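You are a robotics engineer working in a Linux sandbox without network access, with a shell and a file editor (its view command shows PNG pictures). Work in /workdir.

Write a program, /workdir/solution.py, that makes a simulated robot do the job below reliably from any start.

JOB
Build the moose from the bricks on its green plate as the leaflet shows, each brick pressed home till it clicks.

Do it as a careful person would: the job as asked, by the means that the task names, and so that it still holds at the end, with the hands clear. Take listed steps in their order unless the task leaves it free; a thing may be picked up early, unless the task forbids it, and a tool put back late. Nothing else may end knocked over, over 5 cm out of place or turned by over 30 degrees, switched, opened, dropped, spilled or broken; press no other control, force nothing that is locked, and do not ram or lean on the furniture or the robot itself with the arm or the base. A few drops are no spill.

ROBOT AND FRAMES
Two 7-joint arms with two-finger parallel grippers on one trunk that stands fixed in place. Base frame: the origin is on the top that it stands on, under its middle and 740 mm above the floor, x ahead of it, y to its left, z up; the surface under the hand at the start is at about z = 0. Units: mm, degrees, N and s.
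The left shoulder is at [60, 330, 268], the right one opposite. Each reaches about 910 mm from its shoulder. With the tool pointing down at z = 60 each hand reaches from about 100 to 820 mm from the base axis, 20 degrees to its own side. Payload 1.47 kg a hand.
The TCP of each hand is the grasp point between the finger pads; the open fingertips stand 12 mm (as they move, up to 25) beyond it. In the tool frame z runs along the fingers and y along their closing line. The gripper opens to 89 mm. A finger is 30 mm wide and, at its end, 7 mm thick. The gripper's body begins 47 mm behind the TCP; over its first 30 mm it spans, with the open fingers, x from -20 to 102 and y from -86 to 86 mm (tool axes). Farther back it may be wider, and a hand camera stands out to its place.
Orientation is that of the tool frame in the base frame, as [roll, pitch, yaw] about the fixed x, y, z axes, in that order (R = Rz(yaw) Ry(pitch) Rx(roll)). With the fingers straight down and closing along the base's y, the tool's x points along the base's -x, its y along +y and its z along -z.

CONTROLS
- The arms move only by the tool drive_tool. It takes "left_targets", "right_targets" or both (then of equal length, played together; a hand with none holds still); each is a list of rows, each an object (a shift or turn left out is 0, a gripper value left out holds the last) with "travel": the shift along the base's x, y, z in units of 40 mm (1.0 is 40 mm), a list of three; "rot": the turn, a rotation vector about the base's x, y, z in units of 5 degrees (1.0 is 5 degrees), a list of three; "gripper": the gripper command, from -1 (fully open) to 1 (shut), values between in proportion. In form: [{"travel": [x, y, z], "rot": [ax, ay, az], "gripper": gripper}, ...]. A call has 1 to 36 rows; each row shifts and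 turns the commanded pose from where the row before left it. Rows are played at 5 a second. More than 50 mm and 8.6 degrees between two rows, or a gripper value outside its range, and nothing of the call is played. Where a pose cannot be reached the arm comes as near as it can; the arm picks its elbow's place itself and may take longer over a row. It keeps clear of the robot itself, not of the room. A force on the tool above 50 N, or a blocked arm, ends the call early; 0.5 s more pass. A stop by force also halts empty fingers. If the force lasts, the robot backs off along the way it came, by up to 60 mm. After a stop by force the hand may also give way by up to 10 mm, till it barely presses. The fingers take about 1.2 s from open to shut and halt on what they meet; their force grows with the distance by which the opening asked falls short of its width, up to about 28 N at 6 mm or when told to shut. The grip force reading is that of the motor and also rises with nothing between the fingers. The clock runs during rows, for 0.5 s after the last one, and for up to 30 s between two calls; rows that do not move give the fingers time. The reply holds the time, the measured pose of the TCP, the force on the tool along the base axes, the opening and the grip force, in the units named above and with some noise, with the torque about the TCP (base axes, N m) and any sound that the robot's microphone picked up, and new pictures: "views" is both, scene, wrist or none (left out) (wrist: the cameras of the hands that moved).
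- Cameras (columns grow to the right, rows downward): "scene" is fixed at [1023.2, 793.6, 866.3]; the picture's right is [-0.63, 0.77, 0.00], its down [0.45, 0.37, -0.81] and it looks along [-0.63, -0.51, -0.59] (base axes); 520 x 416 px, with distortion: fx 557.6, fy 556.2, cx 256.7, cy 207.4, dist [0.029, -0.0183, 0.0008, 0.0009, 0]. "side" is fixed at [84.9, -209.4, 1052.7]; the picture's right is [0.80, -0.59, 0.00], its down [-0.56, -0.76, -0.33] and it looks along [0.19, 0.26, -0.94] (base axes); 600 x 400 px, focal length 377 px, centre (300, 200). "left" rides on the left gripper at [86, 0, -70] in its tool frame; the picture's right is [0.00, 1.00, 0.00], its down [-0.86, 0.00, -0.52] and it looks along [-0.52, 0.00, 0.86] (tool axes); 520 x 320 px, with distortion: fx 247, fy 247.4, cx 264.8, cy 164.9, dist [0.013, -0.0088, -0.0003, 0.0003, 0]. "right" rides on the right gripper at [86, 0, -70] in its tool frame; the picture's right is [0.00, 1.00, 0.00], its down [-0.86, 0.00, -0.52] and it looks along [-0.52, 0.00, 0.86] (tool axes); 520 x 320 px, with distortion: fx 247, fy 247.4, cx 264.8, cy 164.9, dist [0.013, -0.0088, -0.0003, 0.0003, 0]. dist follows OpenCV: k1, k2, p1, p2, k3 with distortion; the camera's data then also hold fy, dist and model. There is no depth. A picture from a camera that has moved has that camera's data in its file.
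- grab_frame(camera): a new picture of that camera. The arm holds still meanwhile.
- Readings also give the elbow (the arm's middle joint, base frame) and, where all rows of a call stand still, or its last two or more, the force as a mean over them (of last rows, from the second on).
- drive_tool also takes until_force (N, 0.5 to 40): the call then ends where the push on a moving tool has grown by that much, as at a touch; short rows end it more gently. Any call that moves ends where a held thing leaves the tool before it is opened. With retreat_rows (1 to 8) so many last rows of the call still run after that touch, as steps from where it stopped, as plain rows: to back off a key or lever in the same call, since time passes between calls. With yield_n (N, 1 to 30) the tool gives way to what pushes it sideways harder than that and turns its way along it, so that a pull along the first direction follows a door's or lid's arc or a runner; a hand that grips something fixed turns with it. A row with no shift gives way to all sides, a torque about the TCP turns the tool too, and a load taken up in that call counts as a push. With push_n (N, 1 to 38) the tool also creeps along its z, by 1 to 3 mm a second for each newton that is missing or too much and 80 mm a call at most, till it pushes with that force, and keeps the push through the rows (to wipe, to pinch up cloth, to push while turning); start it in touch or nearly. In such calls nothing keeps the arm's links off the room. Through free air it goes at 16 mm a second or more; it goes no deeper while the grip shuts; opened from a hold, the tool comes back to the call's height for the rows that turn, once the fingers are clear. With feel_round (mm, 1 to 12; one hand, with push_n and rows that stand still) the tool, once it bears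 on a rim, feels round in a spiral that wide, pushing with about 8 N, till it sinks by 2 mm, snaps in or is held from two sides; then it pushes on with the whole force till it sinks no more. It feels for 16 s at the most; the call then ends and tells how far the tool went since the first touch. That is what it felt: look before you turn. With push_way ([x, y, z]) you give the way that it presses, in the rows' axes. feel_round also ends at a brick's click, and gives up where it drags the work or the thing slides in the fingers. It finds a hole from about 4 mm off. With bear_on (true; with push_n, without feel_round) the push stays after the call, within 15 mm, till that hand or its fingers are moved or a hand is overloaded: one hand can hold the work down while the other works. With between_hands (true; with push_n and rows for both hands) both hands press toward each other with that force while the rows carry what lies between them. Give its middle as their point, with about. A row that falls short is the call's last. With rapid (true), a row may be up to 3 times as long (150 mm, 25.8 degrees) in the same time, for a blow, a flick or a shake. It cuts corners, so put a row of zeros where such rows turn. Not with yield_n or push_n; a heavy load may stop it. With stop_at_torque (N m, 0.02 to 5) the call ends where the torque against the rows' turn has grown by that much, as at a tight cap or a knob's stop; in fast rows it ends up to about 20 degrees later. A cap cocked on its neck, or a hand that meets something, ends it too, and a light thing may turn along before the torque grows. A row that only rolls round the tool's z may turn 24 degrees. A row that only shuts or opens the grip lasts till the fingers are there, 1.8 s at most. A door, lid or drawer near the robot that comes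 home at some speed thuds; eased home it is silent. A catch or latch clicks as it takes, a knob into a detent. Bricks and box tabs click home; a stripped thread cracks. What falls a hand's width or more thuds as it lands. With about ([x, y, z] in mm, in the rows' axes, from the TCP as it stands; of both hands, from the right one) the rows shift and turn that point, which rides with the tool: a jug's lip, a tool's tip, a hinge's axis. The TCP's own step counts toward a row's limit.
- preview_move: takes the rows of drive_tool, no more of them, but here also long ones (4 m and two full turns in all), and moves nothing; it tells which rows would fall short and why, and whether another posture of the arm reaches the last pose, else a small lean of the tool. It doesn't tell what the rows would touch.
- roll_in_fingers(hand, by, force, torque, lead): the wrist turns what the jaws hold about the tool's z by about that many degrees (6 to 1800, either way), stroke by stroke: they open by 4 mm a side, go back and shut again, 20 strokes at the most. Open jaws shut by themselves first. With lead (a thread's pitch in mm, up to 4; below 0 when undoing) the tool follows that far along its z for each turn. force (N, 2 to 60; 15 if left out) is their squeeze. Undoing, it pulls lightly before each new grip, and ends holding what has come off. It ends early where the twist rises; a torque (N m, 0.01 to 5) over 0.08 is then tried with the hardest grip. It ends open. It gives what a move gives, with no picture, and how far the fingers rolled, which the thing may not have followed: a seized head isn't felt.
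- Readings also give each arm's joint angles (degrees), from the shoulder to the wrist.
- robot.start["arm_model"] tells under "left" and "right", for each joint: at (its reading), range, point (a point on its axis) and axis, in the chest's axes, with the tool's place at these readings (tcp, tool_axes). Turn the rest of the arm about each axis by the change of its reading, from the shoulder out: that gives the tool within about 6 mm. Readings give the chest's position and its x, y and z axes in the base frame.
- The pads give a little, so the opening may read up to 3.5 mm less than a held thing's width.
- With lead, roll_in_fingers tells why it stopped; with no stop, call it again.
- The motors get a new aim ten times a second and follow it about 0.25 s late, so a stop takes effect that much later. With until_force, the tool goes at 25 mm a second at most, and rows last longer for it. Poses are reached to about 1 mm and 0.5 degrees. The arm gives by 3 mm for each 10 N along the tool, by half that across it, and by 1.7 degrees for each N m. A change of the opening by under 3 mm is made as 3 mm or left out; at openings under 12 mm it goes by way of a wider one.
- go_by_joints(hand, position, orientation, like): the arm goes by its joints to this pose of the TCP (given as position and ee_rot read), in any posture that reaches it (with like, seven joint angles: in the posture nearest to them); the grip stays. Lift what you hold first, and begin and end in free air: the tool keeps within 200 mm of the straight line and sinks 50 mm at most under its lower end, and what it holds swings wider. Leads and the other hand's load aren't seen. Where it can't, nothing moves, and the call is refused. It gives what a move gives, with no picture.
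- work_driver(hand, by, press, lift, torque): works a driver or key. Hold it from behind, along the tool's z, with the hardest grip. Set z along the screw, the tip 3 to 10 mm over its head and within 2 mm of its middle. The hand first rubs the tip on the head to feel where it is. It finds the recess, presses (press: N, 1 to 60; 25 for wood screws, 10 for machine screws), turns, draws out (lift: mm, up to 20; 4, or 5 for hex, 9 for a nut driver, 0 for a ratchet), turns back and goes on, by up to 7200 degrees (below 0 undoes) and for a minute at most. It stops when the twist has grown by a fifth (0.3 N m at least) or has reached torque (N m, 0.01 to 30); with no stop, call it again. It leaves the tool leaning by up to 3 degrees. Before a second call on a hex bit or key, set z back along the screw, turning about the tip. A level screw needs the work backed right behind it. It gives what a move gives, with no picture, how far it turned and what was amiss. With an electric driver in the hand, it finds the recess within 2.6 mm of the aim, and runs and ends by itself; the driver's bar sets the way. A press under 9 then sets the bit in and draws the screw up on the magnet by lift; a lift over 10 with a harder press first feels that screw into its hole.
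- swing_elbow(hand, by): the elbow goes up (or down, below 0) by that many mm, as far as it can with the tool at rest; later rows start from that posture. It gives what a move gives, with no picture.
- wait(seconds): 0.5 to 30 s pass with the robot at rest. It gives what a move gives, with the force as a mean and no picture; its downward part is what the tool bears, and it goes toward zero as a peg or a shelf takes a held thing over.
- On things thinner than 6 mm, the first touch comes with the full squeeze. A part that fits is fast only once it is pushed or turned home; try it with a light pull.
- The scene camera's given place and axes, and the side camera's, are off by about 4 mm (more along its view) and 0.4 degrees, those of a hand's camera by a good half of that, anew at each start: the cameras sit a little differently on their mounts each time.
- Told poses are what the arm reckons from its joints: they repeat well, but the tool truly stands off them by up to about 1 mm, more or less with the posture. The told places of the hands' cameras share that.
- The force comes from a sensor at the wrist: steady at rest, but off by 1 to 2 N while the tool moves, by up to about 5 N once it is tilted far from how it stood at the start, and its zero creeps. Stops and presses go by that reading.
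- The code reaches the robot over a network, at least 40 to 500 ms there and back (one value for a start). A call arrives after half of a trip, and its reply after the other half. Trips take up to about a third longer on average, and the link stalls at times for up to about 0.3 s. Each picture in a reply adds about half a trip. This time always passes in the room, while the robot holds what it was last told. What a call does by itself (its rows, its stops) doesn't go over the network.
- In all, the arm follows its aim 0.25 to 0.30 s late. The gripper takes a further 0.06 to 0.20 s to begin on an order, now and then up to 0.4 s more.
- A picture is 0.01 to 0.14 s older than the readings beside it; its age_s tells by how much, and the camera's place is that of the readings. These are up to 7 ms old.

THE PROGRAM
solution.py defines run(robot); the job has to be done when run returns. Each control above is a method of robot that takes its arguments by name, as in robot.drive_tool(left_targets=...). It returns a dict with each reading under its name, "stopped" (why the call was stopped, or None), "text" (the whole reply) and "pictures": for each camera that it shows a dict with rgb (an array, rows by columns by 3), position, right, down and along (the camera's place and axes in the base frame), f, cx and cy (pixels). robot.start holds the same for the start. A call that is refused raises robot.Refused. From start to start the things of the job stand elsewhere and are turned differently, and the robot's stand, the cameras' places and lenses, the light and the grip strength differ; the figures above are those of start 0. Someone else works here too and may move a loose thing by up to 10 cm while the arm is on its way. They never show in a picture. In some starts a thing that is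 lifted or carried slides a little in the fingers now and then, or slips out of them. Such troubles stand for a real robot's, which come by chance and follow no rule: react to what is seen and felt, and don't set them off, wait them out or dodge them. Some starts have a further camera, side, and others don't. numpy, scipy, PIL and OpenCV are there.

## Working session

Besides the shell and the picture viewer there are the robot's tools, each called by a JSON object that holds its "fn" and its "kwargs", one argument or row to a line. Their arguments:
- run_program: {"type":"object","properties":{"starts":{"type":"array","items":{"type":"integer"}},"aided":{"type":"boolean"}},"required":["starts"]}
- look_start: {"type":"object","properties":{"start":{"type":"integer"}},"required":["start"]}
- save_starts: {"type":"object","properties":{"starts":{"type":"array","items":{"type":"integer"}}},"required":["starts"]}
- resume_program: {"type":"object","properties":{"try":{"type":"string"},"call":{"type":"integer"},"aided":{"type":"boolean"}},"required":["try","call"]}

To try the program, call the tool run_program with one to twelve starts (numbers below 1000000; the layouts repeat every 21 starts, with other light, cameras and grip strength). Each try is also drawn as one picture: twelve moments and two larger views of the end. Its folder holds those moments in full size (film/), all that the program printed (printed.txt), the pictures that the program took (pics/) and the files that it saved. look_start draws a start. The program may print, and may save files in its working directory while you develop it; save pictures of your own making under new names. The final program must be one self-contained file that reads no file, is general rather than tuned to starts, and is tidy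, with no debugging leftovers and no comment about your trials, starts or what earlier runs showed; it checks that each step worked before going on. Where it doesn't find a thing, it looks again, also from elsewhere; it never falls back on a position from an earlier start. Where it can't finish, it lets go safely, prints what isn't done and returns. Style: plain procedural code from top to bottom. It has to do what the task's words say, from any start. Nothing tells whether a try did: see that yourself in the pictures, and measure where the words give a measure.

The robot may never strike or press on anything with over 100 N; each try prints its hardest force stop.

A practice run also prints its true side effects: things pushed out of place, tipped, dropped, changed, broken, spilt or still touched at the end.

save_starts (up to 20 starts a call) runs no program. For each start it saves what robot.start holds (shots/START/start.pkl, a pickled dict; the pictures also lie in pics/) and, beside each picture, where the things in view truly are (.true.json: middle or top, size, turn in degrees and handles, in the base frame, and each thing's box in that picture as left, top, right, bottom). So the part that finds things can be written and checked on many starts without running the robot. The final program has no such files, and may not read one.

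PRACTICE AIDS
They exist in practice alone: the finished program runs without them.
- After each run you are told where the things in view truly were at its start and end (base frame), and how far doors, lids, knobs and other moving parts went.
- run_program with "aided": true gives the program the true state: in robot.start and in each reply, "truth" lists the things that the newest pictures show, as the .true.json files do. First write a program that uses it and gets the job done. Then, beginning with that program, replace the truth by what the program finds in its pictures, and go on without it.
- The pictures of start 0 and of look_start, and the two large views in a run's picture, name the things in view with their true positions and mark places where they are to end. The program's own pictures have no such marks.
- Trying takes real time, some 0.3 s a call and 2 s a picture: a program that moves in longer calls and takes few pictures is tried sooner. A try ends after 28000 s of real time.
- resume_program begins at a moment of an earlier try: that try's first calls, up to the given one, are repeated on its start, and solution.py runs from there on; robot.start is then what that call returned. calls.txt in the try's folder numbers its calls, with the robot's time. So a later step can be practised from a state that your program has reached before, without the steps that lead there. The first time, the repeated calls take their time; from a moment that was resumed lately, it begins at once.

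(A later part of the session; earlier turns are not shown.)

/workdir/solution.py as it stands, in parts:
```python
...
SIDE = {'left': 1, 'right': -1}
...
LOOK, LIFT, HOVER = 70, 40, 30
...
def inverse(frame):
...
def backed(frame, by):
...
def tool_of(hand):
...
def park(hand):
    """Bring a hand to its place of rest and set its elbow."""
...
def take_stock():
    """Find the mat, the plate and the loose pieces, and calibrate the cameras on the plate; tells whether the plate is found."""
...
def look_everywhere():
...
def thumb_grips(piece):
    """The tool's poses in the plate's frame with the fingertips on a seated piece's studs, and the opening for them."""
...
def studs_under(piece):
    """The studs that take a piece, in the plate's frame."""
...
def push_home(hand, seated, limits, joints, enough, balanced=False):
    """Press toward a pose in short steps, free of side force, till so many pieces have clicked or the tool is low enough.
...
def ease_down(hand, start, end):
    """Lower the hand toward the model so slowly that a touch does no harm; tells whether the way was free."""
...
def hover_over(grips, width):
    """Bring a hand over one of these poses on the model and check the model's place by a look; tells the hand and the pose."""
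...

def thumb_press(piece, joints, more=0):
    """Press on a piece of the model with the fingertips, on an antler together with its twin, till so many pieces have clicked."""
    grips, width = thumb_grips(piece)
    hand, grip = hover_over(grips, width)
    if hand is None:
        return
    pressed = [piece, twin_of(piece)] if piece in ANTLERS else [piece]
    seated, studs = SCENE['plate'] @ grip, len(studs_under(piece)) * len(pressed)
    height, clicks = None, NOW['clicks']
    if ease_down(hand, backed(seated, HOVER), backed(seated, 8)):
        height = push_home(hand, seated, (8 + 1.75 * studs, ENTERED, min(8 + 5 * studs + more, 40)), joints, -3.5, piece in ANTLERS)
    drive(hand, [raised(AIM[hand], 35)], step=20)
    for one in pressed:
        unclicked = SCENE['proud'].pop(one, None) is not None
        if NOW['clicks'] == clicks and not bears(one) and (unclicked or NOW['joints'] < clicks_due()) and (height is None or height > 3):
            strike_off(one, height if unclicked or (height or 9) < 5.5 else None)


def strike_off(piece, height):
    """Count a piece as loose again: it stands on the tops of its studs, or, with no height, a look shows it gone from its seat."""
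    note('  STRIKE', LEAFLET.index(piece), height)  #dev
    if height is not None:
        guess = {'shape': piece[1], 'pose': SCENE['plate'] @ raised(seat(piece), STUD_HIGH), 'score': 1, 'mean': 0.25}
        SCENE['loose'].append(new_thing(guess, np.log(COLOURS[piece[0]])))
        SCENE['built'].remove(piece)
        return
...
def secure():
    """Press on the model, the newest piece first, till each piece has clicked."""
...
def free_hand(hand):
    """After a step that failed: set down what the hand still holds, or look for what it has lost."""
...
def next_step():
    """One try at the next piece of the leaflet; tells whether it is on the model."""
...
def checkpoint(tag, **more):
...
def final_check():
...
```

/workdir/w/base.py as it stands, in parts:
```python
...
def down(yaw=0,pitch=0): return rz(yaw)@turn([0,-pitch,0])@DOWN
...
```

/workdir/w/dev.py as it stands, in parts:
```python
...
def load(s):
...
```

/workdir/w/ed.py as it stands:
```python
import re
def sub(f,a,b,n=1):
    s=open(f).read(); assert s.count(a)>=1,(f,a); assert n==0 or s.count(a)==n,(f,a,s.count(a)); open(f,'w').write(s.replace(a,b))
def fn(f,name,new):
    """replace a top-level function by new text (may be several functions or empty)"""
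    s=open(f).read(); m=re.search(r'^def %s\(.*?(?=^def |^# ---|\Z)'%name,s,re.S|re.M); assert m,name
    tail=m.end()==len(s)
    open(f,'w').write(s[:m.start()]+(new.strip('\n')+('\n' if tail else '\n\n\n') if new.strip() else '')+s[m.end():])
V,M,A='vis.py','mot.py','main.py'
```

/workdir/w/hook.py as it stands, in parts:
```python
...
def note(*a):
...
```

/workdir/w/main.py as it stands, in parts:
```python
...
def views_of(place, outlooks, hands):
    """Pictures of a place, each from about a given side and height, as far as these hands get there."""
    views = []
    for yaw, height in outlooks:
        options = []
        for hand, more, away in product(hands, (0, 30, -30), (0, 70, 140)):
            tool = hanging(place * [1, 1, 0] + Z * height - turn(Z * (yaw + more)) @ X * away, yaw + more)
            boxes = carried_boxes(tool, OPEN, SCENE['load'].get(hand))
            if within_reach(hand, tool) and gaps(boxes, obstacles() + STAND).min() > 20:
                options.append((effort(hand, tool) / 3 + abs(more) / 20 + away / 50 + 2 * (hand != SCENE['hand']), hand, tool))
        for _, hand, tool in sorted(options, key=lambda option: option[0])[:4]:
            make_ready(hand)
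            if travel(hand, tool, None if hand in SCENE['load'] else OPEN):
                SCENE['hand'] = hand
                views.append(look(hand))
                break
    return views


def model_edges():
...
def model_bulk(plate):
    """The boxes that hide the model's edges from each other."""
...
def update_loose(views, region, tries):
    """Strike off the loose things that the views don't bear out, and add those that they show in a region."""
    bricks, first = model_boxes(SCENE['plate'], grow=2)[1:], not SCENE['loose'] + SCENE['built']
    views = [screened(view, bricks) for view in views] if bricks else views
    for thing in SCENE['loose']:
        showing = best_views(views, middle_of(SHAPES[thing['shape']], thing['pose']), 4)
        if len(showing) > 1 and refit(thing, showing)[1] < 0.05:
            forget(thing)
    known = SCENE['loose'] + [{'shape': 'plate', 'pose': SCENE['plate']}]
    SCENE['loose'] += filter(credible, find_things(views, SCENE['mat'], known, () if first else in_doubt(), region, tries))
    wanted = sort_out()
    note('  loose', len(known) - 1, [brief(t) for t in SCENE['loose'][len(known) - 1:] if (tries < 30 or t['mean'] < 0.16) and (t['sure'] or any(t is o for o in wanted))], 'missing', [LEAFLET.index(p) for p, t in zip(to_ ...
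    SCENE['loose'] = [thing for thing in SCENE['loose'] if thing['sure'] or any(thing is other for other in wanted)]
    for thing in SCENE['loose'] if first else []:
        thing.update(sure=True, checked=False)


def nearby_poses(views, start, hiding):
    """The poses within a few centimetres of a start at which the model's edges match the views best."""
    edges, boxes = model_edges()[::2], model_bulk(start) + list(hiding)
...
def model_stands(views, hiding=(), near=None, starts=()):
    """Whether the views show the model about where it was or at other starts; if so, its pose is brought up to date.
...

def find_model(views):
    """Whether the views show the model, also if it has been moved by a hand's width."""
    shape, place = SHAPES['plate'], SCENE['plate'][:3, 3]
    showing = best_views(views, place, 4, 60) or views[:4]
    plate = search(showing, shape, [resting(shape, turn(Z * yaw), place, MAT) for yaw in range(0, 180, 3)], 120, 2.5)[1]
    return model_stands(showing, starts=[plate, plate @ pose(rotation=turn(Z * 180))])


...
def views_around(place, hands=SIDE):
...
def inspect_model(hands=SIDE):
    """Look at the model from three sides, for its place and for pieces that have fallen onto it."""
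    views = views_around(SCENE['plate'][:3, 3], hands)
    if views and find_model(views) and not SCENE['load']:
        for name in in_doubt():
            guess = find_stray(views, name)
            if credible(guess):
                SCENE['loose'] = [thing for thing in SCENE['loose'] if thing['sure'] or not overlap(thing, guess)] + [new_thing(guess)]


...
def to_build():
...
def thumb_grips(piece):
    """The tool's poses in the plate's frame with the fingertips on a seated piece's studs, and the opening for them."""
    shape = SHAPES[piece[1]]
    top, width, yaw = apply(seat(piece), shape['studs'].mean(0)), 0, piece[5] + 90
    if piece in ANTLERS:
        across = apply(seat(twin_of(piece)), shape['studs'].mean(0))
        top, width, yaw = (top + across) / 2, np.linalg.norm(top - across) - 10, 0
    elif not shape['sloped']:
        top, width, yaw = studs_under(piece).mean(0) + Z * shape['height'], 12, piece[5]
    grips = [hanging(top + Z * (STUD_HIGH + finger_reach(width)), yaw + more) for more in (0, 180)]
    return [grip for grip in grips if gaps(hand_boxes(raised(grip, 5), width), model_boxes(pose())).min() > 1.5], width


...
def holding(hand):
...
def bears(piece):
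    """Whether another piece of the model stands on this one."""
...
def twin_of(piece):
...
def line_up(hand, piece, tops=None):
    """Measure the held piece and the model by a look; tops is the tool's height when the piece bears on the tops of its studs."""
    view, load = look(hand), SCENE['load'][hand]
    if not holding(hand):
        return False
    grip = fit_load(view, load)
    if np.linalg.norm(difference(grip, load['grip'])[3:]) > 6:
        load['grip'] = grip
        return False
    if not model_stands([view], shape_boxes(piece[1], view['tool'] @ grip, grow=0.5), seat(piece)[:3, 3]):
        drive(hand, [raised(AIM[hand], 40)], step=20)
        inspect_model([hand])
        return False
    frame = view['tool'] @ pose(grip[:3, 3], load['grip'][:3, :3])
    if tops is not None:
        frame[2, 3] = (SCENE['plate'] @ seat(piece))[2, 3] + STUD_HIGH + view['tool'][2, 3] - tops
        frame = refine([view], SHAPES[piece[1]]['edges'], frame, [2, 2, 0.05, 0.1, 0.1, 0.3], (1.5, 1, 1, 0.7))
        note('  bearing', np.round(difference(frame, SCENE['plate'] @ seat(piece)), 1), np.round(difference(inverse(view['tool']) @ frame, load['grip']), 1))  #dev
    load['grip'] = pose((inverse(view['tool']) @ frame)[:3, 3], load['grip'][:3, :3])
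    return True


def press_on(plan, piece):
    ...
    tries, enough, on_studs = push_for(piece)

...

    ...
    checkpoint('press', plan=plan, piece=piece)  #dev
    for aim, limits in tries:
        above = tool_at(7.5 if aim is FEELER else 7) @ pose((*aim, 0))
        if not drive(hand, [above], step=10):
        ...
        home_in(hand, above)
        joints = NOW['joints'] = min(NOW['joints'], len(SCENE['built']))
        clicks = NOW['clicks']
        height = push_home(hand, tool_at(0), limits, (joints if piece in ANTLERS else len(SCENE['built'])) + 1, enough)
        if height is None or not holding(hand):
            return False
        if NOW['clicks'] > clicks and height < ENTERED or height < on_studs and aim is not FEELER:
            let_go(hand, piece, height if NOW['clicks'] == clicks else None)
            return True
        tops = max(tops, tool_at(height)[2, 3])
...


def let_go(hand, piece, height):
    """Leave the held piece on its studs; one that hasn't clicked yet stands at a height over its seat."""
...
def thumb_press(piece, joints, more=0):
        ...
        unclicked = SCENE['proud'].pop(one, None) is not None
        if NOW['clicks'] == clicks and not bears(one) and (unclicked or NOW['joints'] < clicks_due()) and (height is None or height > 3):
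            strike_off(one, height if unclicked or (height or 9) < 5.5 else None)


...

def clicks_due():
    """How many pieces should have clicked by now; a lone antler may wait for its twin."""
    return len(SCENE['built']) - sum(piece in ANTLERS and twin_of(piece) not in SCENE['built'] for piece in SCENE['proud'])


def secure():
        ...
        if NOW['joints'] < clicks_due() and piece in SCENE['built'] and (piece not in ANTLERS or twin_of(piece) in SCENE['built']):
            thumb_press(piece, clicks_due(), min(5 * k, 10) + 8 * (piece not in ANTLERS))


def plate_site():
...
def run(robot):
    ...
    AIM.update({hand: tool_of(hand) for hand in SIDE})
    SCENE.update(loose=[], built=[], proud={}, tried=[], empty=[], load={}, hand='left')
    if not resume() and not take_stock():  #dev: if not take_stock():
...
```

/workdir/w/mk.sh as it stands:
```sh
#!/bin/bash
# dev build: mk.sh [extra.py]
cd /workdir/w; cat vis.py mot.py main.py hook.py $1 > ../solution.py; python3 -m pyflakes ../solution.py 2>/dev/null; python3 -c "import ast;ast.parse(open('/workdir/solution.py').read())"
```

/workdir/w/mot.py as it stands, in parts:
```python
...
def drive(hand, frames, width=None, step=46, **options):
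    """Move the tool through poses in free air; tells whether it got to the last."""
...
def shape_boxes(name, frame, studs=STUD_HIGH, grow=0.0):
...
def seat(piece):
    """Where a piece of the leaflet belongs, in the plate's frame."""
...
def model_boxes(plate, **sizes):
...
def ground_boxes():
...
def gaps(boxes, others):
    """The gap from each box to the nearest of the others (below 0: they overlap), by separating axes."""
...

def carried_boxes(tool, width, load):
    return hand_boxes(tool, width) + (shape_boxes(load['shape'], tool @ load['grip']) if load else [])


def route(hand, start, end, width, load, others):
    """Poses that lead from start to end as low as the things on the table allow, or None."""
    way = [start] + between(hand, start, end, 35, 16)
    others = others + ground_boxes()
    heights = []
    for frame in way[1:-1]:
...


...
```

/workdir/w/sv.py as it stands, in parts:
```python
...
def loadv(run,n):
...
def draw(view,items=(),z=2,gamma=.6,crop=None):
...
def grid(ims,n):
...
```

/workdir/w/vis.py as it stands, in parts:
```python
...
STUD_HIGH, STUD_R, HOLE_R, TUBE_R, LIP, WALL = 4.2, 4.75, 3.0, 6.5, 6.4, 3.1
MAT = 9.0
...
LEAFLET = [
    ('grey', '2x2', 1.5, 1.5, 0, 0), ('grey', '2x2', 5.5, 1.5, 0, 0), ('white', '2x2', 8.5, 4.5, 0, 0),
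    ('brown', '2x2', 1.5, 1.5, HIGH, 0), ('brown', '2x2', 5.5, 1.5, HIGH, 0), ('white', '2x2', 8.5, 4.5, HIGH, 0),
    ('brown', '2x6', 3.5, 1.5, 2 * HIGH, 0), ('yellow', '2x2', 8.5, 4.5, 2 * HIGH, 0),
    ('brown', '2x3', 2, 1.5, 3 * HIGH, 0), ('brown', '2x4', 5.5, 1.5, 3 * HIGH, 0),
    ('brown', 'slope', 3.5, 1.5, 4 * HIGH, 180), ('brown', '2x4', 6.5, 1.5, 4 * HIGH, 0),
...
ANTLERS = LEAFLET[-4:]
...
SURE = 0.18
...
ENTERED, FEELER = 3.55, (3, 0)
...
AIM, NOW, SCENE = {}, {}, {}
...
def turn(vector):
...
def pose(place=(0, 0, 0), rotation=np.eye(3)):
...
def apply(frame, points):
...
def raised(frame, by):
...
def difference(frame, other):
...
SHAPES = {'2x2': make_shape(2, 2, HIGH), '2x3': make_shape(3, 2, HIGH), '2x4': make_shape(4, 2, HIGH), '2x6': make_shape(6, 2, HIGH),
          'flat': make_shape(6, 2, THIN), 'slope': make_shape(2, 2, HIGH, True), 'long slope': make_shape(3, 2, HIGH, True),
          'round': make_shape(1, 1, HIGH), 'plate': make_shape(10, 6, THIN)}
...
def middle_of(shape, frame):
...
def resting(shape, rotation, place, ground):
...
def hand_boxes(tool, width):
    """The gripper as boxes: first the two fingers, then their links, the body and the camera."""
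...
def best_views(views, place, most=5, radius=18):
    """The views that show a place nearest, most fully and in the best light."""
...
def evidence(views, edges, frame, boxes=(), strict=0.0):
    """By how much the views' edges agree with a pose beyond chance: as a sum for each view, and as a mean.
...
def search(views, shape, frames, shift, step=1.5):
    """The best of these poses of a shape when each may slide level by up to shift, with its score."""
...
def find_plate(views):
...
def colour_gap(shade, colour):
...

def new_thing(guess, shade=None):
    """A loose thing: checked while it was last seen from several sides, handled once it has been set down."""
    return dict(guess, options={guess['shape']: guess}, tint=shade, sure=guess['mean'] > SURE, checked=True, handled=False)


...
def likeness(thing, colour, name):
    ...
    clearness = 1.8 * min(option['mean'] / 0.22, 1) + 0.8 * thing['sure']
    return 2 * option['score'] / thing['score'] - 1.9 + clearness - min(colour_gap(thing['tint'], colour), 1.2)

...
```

```bash
cd /workdir/w; python3 - <<'EOF'
import sys; sys.path.insert(0,'/workdir/w')
from sv import *
grid([draw(loadv('026_start116',k)[0],z=1,crop=(90,0,440,320)) for k in (1,4,5,7)],4)
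EOF
ls ../runs/025_start116/film ../runs/020_start74/film; grep -n -A8 "^6 brown" ../runs/020_start74/log.txt | grep -v "   no" | cut -c1-150 | head -12;  grep -n -A4 "move 2x6" ../runs/020_start74/log.txt | cut -c1-150
```

```text
../runs/025_start116/film:
00_0s.png
01_83s.png
02_233s.png
03_360s.png
04_686s.png
05_1066s.png
06_1460s.png
07_2004s.png
08_2779s.png
09_3272s.png
10_3851s.png
11_4389s.png
68:6 brown 2x6 [85. 32. 0.] None t 499.4 874
--
80:6 brown 2x6 [391. 247. 9.] left -2.1 t 539.2 932
81-  seen [-0.5 -4.1 -0.2 0. 0. -0.2] 0.34 83 v67 err [1.2, 0.6, -0.5] -0.2 False ['2x6 104', '2x4 71']
82-  loose 12 [('2x6', [390, 242, 9], 1.0, 0.37), ('flat', [386, 144, 9], 1.0, 0.13), ('flat', [325, 78, 9], 1.0, 0.14)] missing []
83:6 brown 2x6 [390. 242. 9.] left -1.4 t 560.8 964
84-  seen [-0.1 0.4 -0.1 0.1 -0. -0.1] 0.45 113 v71 err [1.0, 0.6, -0.4] -0.3 True []
85-  load [ 0.6 0.2 -0.3 0.1 -0.1 0. ] 0.45
86-  model [ 0.7 0.5 -0.1 0. -0. -2.3] -0.22 [-0.22 -0.25 -0.27 -0.25 -0.22] v72
87-  sought [13. 26.3 0.1 -0. 0. -2.1] [-0.15 -0.16 -0.18 -0.21] v72
88-  model [ 0.4 0.4 -1. 0. -0. -0.4] -0.22 [-0.22 -0.22 -0.25 -0.23 -0.25] v75
89-  sought [ 70. 13.3 0.1 0. -0. -29.7] [-0.21 -0.2 -0.21 -0.2 0.26 -0.03 -0.04 -0.04 0.06 -0.05 -0.06 -0.06] v75 err [0.8, 0.1, 0.4] -0.4
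77:  move 2x6 left [211 -78 30 151 -14 5 0] 11 [411. 282. 39.] 506.2
78-  seen [ 0.7 -0.8 -0.3 -0.1 -0. 0.2] 0.51 129 v66 err [-0.0, -1.3, -0.6] -0.4 False ['2x6 129', '2x4 89']
79-  unwind left [89.6, -49.3, -89.9, 141.4, -44.1, 57.2, 93.9]
80-6 brown 2x6 [391. 247. 9.] left -2.1 t 539.2 932
81-  seen [-0.5 -4.1 -0.2 0. 0. -0.2] 0.34 83 v67 err [1.2, 0.6, -0.5] -0.2 False ['2x6 104', '2x4 71']ls: cannot access '../runs/020_start74/film': No such file or directory
```

View /workdir/w/a.png

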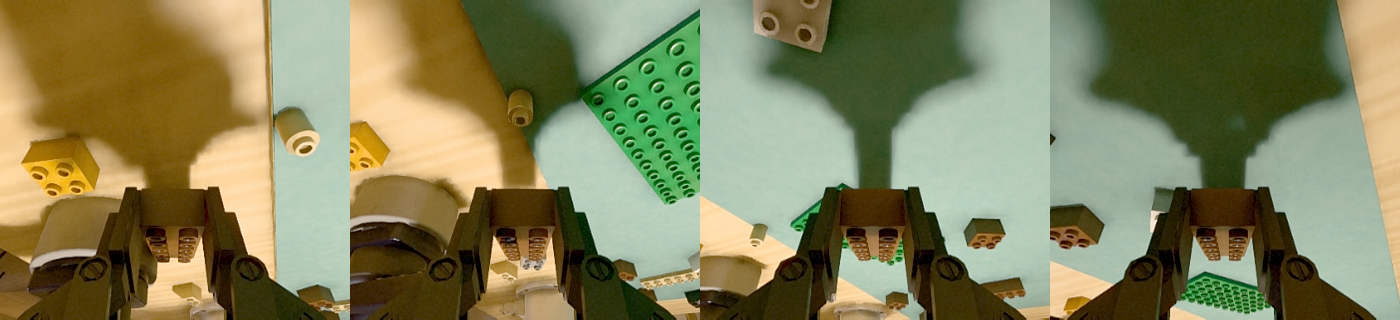

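```bash
cd /workdir/w; python3 - <<'EOF'
import sys; sys.path.insert(0,'/workdir/w')
from sv import *
for k in range(1,9):
    v,d=loadv('026_start116',k); l=SCENE['load']['left']; f=v['tool']@l['grip']
    t=[t for t in d['truth'] if 'two-by-six brick' in t['name']]
    print(k,np.round(apply(f,Z*11.7)),[(t['centre'],t.get('size'),t.get('top')) for t in t])
print(t)
EOF
```

```text
1 [80. 43. 50.] [([79.0, 39.0, 40.0], [96.0, 32.0, 23.0], None)]
2 [ 79.  45. 117.] [([78.0, 42.0, 106.0], [96.0, 32.0, 23.0], None)]
3 [120.  35. 117.] [([119.0, 32.0, 106.0], [96.0, 32.0, 23.0], None)]
4 [142.  35.  88.] [([141.0, 31.0, 76.0], [96.0, 32.0, 23.0], None)]
5 [327. 129.  87.] [([326.0, 126.0, 76.0], [96.0, 32.0, 23.0], None)]
6 [346. 155.  57.] [([345.0, 151.0, 46.0], [96.0, 32.0, 23.0], None)]
7 [391. 247.  57.] [([389.0, 243.0, 46.0], [96.0, 32.0, 23.0], None)]
8 [391. 247.  50.] [([389.0, 243.0, 39.0], [96.0, 32.0, 23.0], None)]
[{'name': 'brown two-by-six brick', 'centre': [389.0, 243.0, 39.0], 'size': [96.0, 32.0, 23.0], 'yaw': -119.0, 'tilt': 15, 'foot_top_z': [15.0, 63.0]}]
```

```bash
cd /workdir/w; cat > e7.py <<'EOF'
from ed import *
fn(M,'carried_boxes','''
def carried_boxes(tool, width, load):
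    """The hand and its load, which may sag the more, the farther from its middle it is held."""
    boxes = hand_boxes(tool, width)
    if load:
        sag = 1.3 * abs(middle_of(SHAPES[load['shape']], load['grip'])[0])
        boxes += [part for by in (0, sag) for part in shape_boxes(load['shape'], raised(tool @ load['grip'], -by))]
    return boxes
''')
sub(M,"    others = others + ground_boxes()\n","    others = others + ground_boxes() + model_boxes(SCENE['plate'], grow=10)\n")
sub(V,'''def new_thing(guess, shade=None):
    """A loose thing: checked while it was last seen from several sides, handled once it has been set down."""
    return dict(guess, options={guess['shape']: guess}, tint=shade, sure=guess['mean'] > SURE, checked=True, handled=False)''',
'''def new_thing(guess, colour=None):
    """A loose thing: checked while it was last seen from several sides, handled once it has been set down."""
    return dict(guess, options={guess['shape']: guess}, tint=None, colour=colour, sure=guess['mean'] > SURE, checked=True, handled=False)''')
sub(V,'''    return 2 * option['score'] / thing['score'] - 1.9 + clearness - min(colour_gap(thing['tint'], colour), 1.2)''',
'''    mismatch = 1.2 * (thing['colour'] != colour) if thing['colour'] else min(colour_gap(thing['tint'], colour), 1.2)
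    return 2 * option['score'] / thing['score'] - 1.9 + clearness - mismatch''')
sub(A,'''    """Strike off the loose things that the views don't bear out, and add those that they show in a region."""''',
'''    """Strike off the loose things that the views don't bear out, and add those that they show in a region.
    A thing keeps the colour that it is first given, so a piece that is found anew gets the colour that is missing."""''')
sub(A,'''        thing.update(sure=True, checked=False)
''','''        thing.update(sure=True, checked=False)
    for piece, thing in zip(to_build(), wanted):
        if thing and thing['sure'] and not thing['colour']:
            thing['colour'] = piece[0]
''')
fn(A,'find_model','''
def find_model(views, place):
    """Whether the views show the model within a hand's width of a place."""
    shape, showing = SHAPES['plate'], best_views(views, place, 4, 60) or views[:4]
    if not showing:
        return False
    plate = search(showing, shape, [resting(shape, turn(Z * yaw), place, MAT) for yaw in range(0, 180, 3)], 120, 2.5)[1]
    return model_stands(showing, starts=[plate, plate @ pose(rotation=turn(Z * 180))])
''')
sub(A,"    if views and find_model(views) and not SCENE['load']:","    if find_model(views, SCENE['plate'][:3, 3]) and not SCENE['load']:")
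sub(A,"    find_model(views)\n","    if not find_model(views, SCENE['plate'][:3, 3]):\n        find_model(views, find_plate(views)[:3, 3])\n")
sub(A,"gaps(hand_boxes(raised(grip, 5), width), model_boxes(pose())).min() > 1.5]","gaps(hand_boxes(raised(grip, 8), width), model_boxes(pose())).min() > 1.5]")
sub(A,'''    if np.linalg.norm(difference(grip, load['grip'])[3:]) > 6:
        load['grip'] = grip
        return False
    if not model_stands([view], shape_boxes(piece[1], view['tool'] @ grip, grow=0.5), seat(piece)[:3, 3]):
        drive(hand, [raised(AIM[hand], 40)], step=20)
        inspect_model([hand])
        return False
''','''    stands = model_stands([view], shape_boxes(piece[1], view['tool'] @ grip, grow=0.5), seat(piece)[:3, 3])
    if not stands or np.linalg.norm(difference(grip, load['grip'])[3:]) > 6:
        load['grip'] = grip
        if not stands:
            drive(hand, [raised(AIM[hand], 40)], step=20)
            inspect_model([hand])
        return False
''')
sub(A,'''    for aim, limits in tries:
        above''','''    NOW['joints'] = min(NOW['joints'], len(SCENE['built']))
    for aim, limits in tries:
        above''')
sub(A,'''        joints = NOW['joints'] = min(NOW['joints'], len(SCENE['built']))
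        clicks = NOW['clicks']
''','''        joints, clicks = NOW['joints'], NOW['clicks']
''')
sub(A,'''        if height is None or not holding(hand):
            return False
        if NOW['clicks'] > clicks and height < ENTERED or height < on_studs and aim is not FEELER:
            let_go(hand, piece, height if NOW['clicks'] == clicks else None)
''','''        all_clicked = NOW['joints'] > len(SCENE['built'])
        if not all_clicked and (height is None or not holding(hand)):
            return False
        clicked = all_clicked or NOW['clicks'] > clicks and height < ENTERED
        if clicked or height < on_studs and aim is not FEELER:
            let_go(hand, piece, None if clicked else height)
''')
sub(A,'''        if NOW['clicks'] == clicks and not bears(one) and (unclicked or NOW['joints'] < clicks_due()) and (height is None or height > 3):
            strike_off(one, height if unclicked or (height or 9) < 5.5 else None)''',
'''        if NOW['clicks'] > clicks or bears(one) or not (unclicked or NOW['joints'] < clicks_due()):
            continue
        if height is not None and 3 < height < (np.inf if unclicked else 5.5):
            strike_off(one)
        elif height is None or abs(height) > 3:
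            check_seat(one)''')
fn(A,'strike_off','''
def strike_off(piece):
    """Count a piece as loose again that stands on the tops of its studs."""
    note('  STRUCK', LEAFLET.index(piece))  #dev
    SCENE['built'].remove(piece)
    guess = {'shape': piece[1], 'pose': SCENE['plate'] @ raised(seat(piece), STUD_HIGH), 'score': 1, 'mean': 0.25}
    SCENE['loose'].append(new_thing(guess, piece[0]))


def check_seat(piece):
    """Count a piece as gone unless a look from three sides shows the model better with it than without it."""
    views = views_around(SCENE['plate'][:3, 3])

    def support():
        return evidence(views, model_edges(), SCENE['plate'], model_bulk(SCENE['plate']))[0]

    if find_model(views, SCENE['plate'][:3, 3]):
        with_it, rank = support(), SCENE['built'].index(piece)
        SCENE['built'].remove(piece)
        note('  SEAT', LEAFLET.index(piece), round(with_it - support()))  #dev
        if with_it > support() + 4:
            SCENE['built'].insert(rank, piece)
''')
fn(A,'clicks_due','''
def clicks_due():
    """How many pieces should have clicked by now; a lone antler may wait for its twin, and those that stayed silent till the end."""
    return len(SCENE['built']) - SCENE['silent'] - sum(piece in ANTLERS and twin_of(piece) not in SCENE['built'] for piece in SCENE['proud'])
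''')
sub(A,'''min(5 * k, 10) + 8 * (piece not in ANTLERS))
''','''min(5 * k, 10) + 8 * (piece not in ANTLERS))
    SCENE['silent'] = max(SCENE['silent'] + clicks_due() - NOW['joints'], 0)
''')
sub(A,"empty=[], load={}, hand='left')","empty=[], load={}, silent=0, hand='left')")
EOF
python3 e7.py; grep -n "find_model(" main.py; sed -n '/^def run/,$p' main.py
```

```text
188:def find_model(views, place):
260:    if find_model(views, SCENE['plate'][:3, 3]) and not SCENE['load']:
271:    if not find_model(views, SCENE['plate'][:3, 3]):
272:        find_model(views, find_plate(views)[:3, 3])
841:    if find_model(views, SCENE['plate'][:3, 3]):
def run(robot):
    NOW.update(robot=robot, reading=robot.start, joints=0, clicks=0)
    AIM.update({hand: tool_of(hand) for hand in SIDE})
    SCENE.update(loose=[], built=[], proud={}, tried=[], empty=[], load={}, silent=0, hand='left')
    if not resume() and not take_stock():  #dev: if not take_stock():
        print('Not done: the green plate was not found, so nothing is built.')
        return
    failures = 0
    for _ in range(8 * len(LEAFLET)):
        checkpoint('step')  #dev
        if not to_build() or failures == 20:
            break
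        if failures in (8, 14) and not SCENE['load']:
            look_everywhere()
        failures = 0 if next_step() else failures + 1
    for hand in list(SCENE['load']):
        free_hand(hand)
    if not to_build():
        thumb_press(LEAFLET[-1], np.inf, -4)
        secure()
    for hand in SIDE:
        park(hand)
    for piece in to_build():
        print('Not done: the %s %s piece is not on the model.' % piece[:2])
    if NOW['joints'] < len(SCENE['built']):
        print('Not done: %d of the pieces on the model did not click.' % (len(SCENE['built']) - NOW['joints']))
    final_check()  #dev
```

```bash
cd /workdir/w; cat > e8.py <<'EOF'
from ed import *
fn(A,'thumb_press','''
def thumb_press(piece, joints, more=0):
    """Press on a piece of the model with the fingertips, on an antler together with its twin, till so many pieces have clicked.
    If no click comes, the height of each fingertip tells whether its piece is where it should be."""
    grips, width = thumb_grips(piece)
    hand, grip = hover_over(grips, width)
    if hand is None:
        return
    pressed = [piece, twin_of(piece)] if piece in ANTLERS else [piece]
    seated, studs = SCENE['plate'] @ grip, len(studs_under(piece)) * len(pressed)
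    limits, clicks = (8 + 1.75 * studs, ENTERED, min(8 + 5 * studs + more, 40)), NOW['clicks']
    free = ease_down(hand, backed(seated, HOVER), backed(seated, 8))
    met = free and push_home(hand, seated, limits, joints, -3.5, piece in ANTLERS) is not None
    heights = [(inverse(SCENE['plate'] @ seat(one)) @ tool_of(hand) @ inverse(grip) @ seat(one))[2, 3] for one in pressed]
    if NOW['clicks'] == clicks: note('  heights', LEAFLET.index(piece), np.round(heights, 1))  #dev
    drive(hand, [raised(AIM[hand], 35)], step=20)
    for one, height in zip(pressed, heights):
        unclicked = SCENE['proud'].pop(one, None) is not None
        if NOW['clicks'] > clicks or bears(one) or not (unclicked or NOW['joints'] < clicks_due()):
            continue
        if met and 3 < height < (np.inf if unclicked else 5.5):
            strike_off(one)
        elif not met or height > 3 or min(heights) < -2.5:
            check_seat(one)
''')
fn(A,'run','''
def build():
    """Go through the leaflet till it is done or nothing works any more."""
    failures = 0
    for _ in range(8 * len(LEAFLET)):
        checkpoint('step')  #dev
        if not to_build() or failures == 20:
            break
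        if failures in (8, 14) and not SCENE['load']:
            look_everywhere()
        failures = 0 if next_step() else failures + 1
    for hand in list(SCENE['load']):
        free_hand(hand)


def run(robot):
    NOW.update(robot=robot, reading=robot.start, joints=0, clicks=0)
    AIM.update({hand: tool_of(hand) for hand in SIDE})
    SCENE.update(loose=[], built=[], proud={}, tried=[], empty=[], load={}, silent=0, hand='left')
    if not take_stock():
        print('Not done: the green plate was not found, so nothing is built.')
        return
    build()
    if not to_build():
        SCENE['silent'] = 0
        thumb_press(LEAFLET[-1], np.inf, -4)
        secure()
        build()
    for hand in SIDE:
        park(hand)
    for piece in to_build():
        print('Not done: the %s %s piece is not on the model.' % piece[:2])
    if NOW['joints'] < len(SCENE['built']):
        print('Not done: %d of the pieces on the model did not click.' % (len(SCENE['built']) - NOW['joints']))
    final_check()  #dev
''')
sub(A,'''a lone antler may wait for its twin, and those that stayed silent till the end."""''','''a lone antler waits for its twin, and a piece that stayed silent for the end."""''')
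EOF
python3 e8.py; ./mk.sh; cat > t55.py <<'EOF'
from sv import *
import solution as S
S.note=lambda *a: None
for n in range(1,20):
    SCENE['built']=LEAFLET[:n]; SCENE['proud']={p:3.55 for p in LEAFLET[max(n-2,0):n] if p in ANTLERS or p==LEAFLET[n-1]}
    print(n-1,[k for k,p in enumerate(LEAFLET[:n]) if thumb_grips(p)[0]],end='; ')
EOF
python3 t55.py
cat > chk.py <<'EOF'
# undefined-name check
import ast,builtins,symtable,sys
src=open('/workdir/solution.py').read(); top=symtable.symtable(src,'s','exec'); G={s.get_name() for s in top.get_symbols() if s.is_assigned() or s.is_imported() or s.is_namespace()}|set(dir(builtins)); used=set()
def walk(t):
    for s in t.get_symbols():
        if s.is_referenced() and (s.is_global() or t is top):
            used.add(s.get_name())
            if s.get_name() not in G: print('undefined',t.get_name(),s.get_name())
    for c in t.get_children(): walk(c)
walk(top); print('unused',[s.get_name() for s in top.get_symbols() if s.get_name() not in used])
EOF
python3 chk.py; du -sh ../runs; df -h /workdir | tail -1
```

```text
0 [0]; 1 [0, 1]; 2 [0, 1, 2]; 3 [1, 2, 3]; 4 [2, 3, 4]; 5 [3, 4, 5]; 6 [5, 6]; 7 [6, 7]; 8 [7, 8]; 9 [7, 8, 9]; 10 [7, 10]; 11 [7, 10, 11]; 12 [7, 12]; 13 [7, 12, 13]; 14 [7, 14]; 15 [7, 12, 14, 15]; 16 [7, 12, 14, 15, 16]; 17 [7, 12, 14, 17]; 18 [12, 14, 17, 18]; unused ['run', '_gl', 'resume']
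7.4G	../runs
/dev/vda        252G  9.3G   72G  12% /
```

```bash
cd /workdir/w; sed -i 's/hand_boxes(raised(grip, 8), width)/hand_boxes(raised(grip, 7), width)/' main.py; ./mk.sh; python3 t55.py | tail -c 120; mkdir -p bak27; cp vis.py mot.py main.py hook.py bak27
```

```text
 [7, 10]; 11 [7, 10, 11]; 12 [7, 12]; 13 [12, 13]; 14 [7, 14]; 15 [7, 15]; 16 [7, 15, 16]; 17 [7, 17]; 18 [14, 17, 18]; 
```

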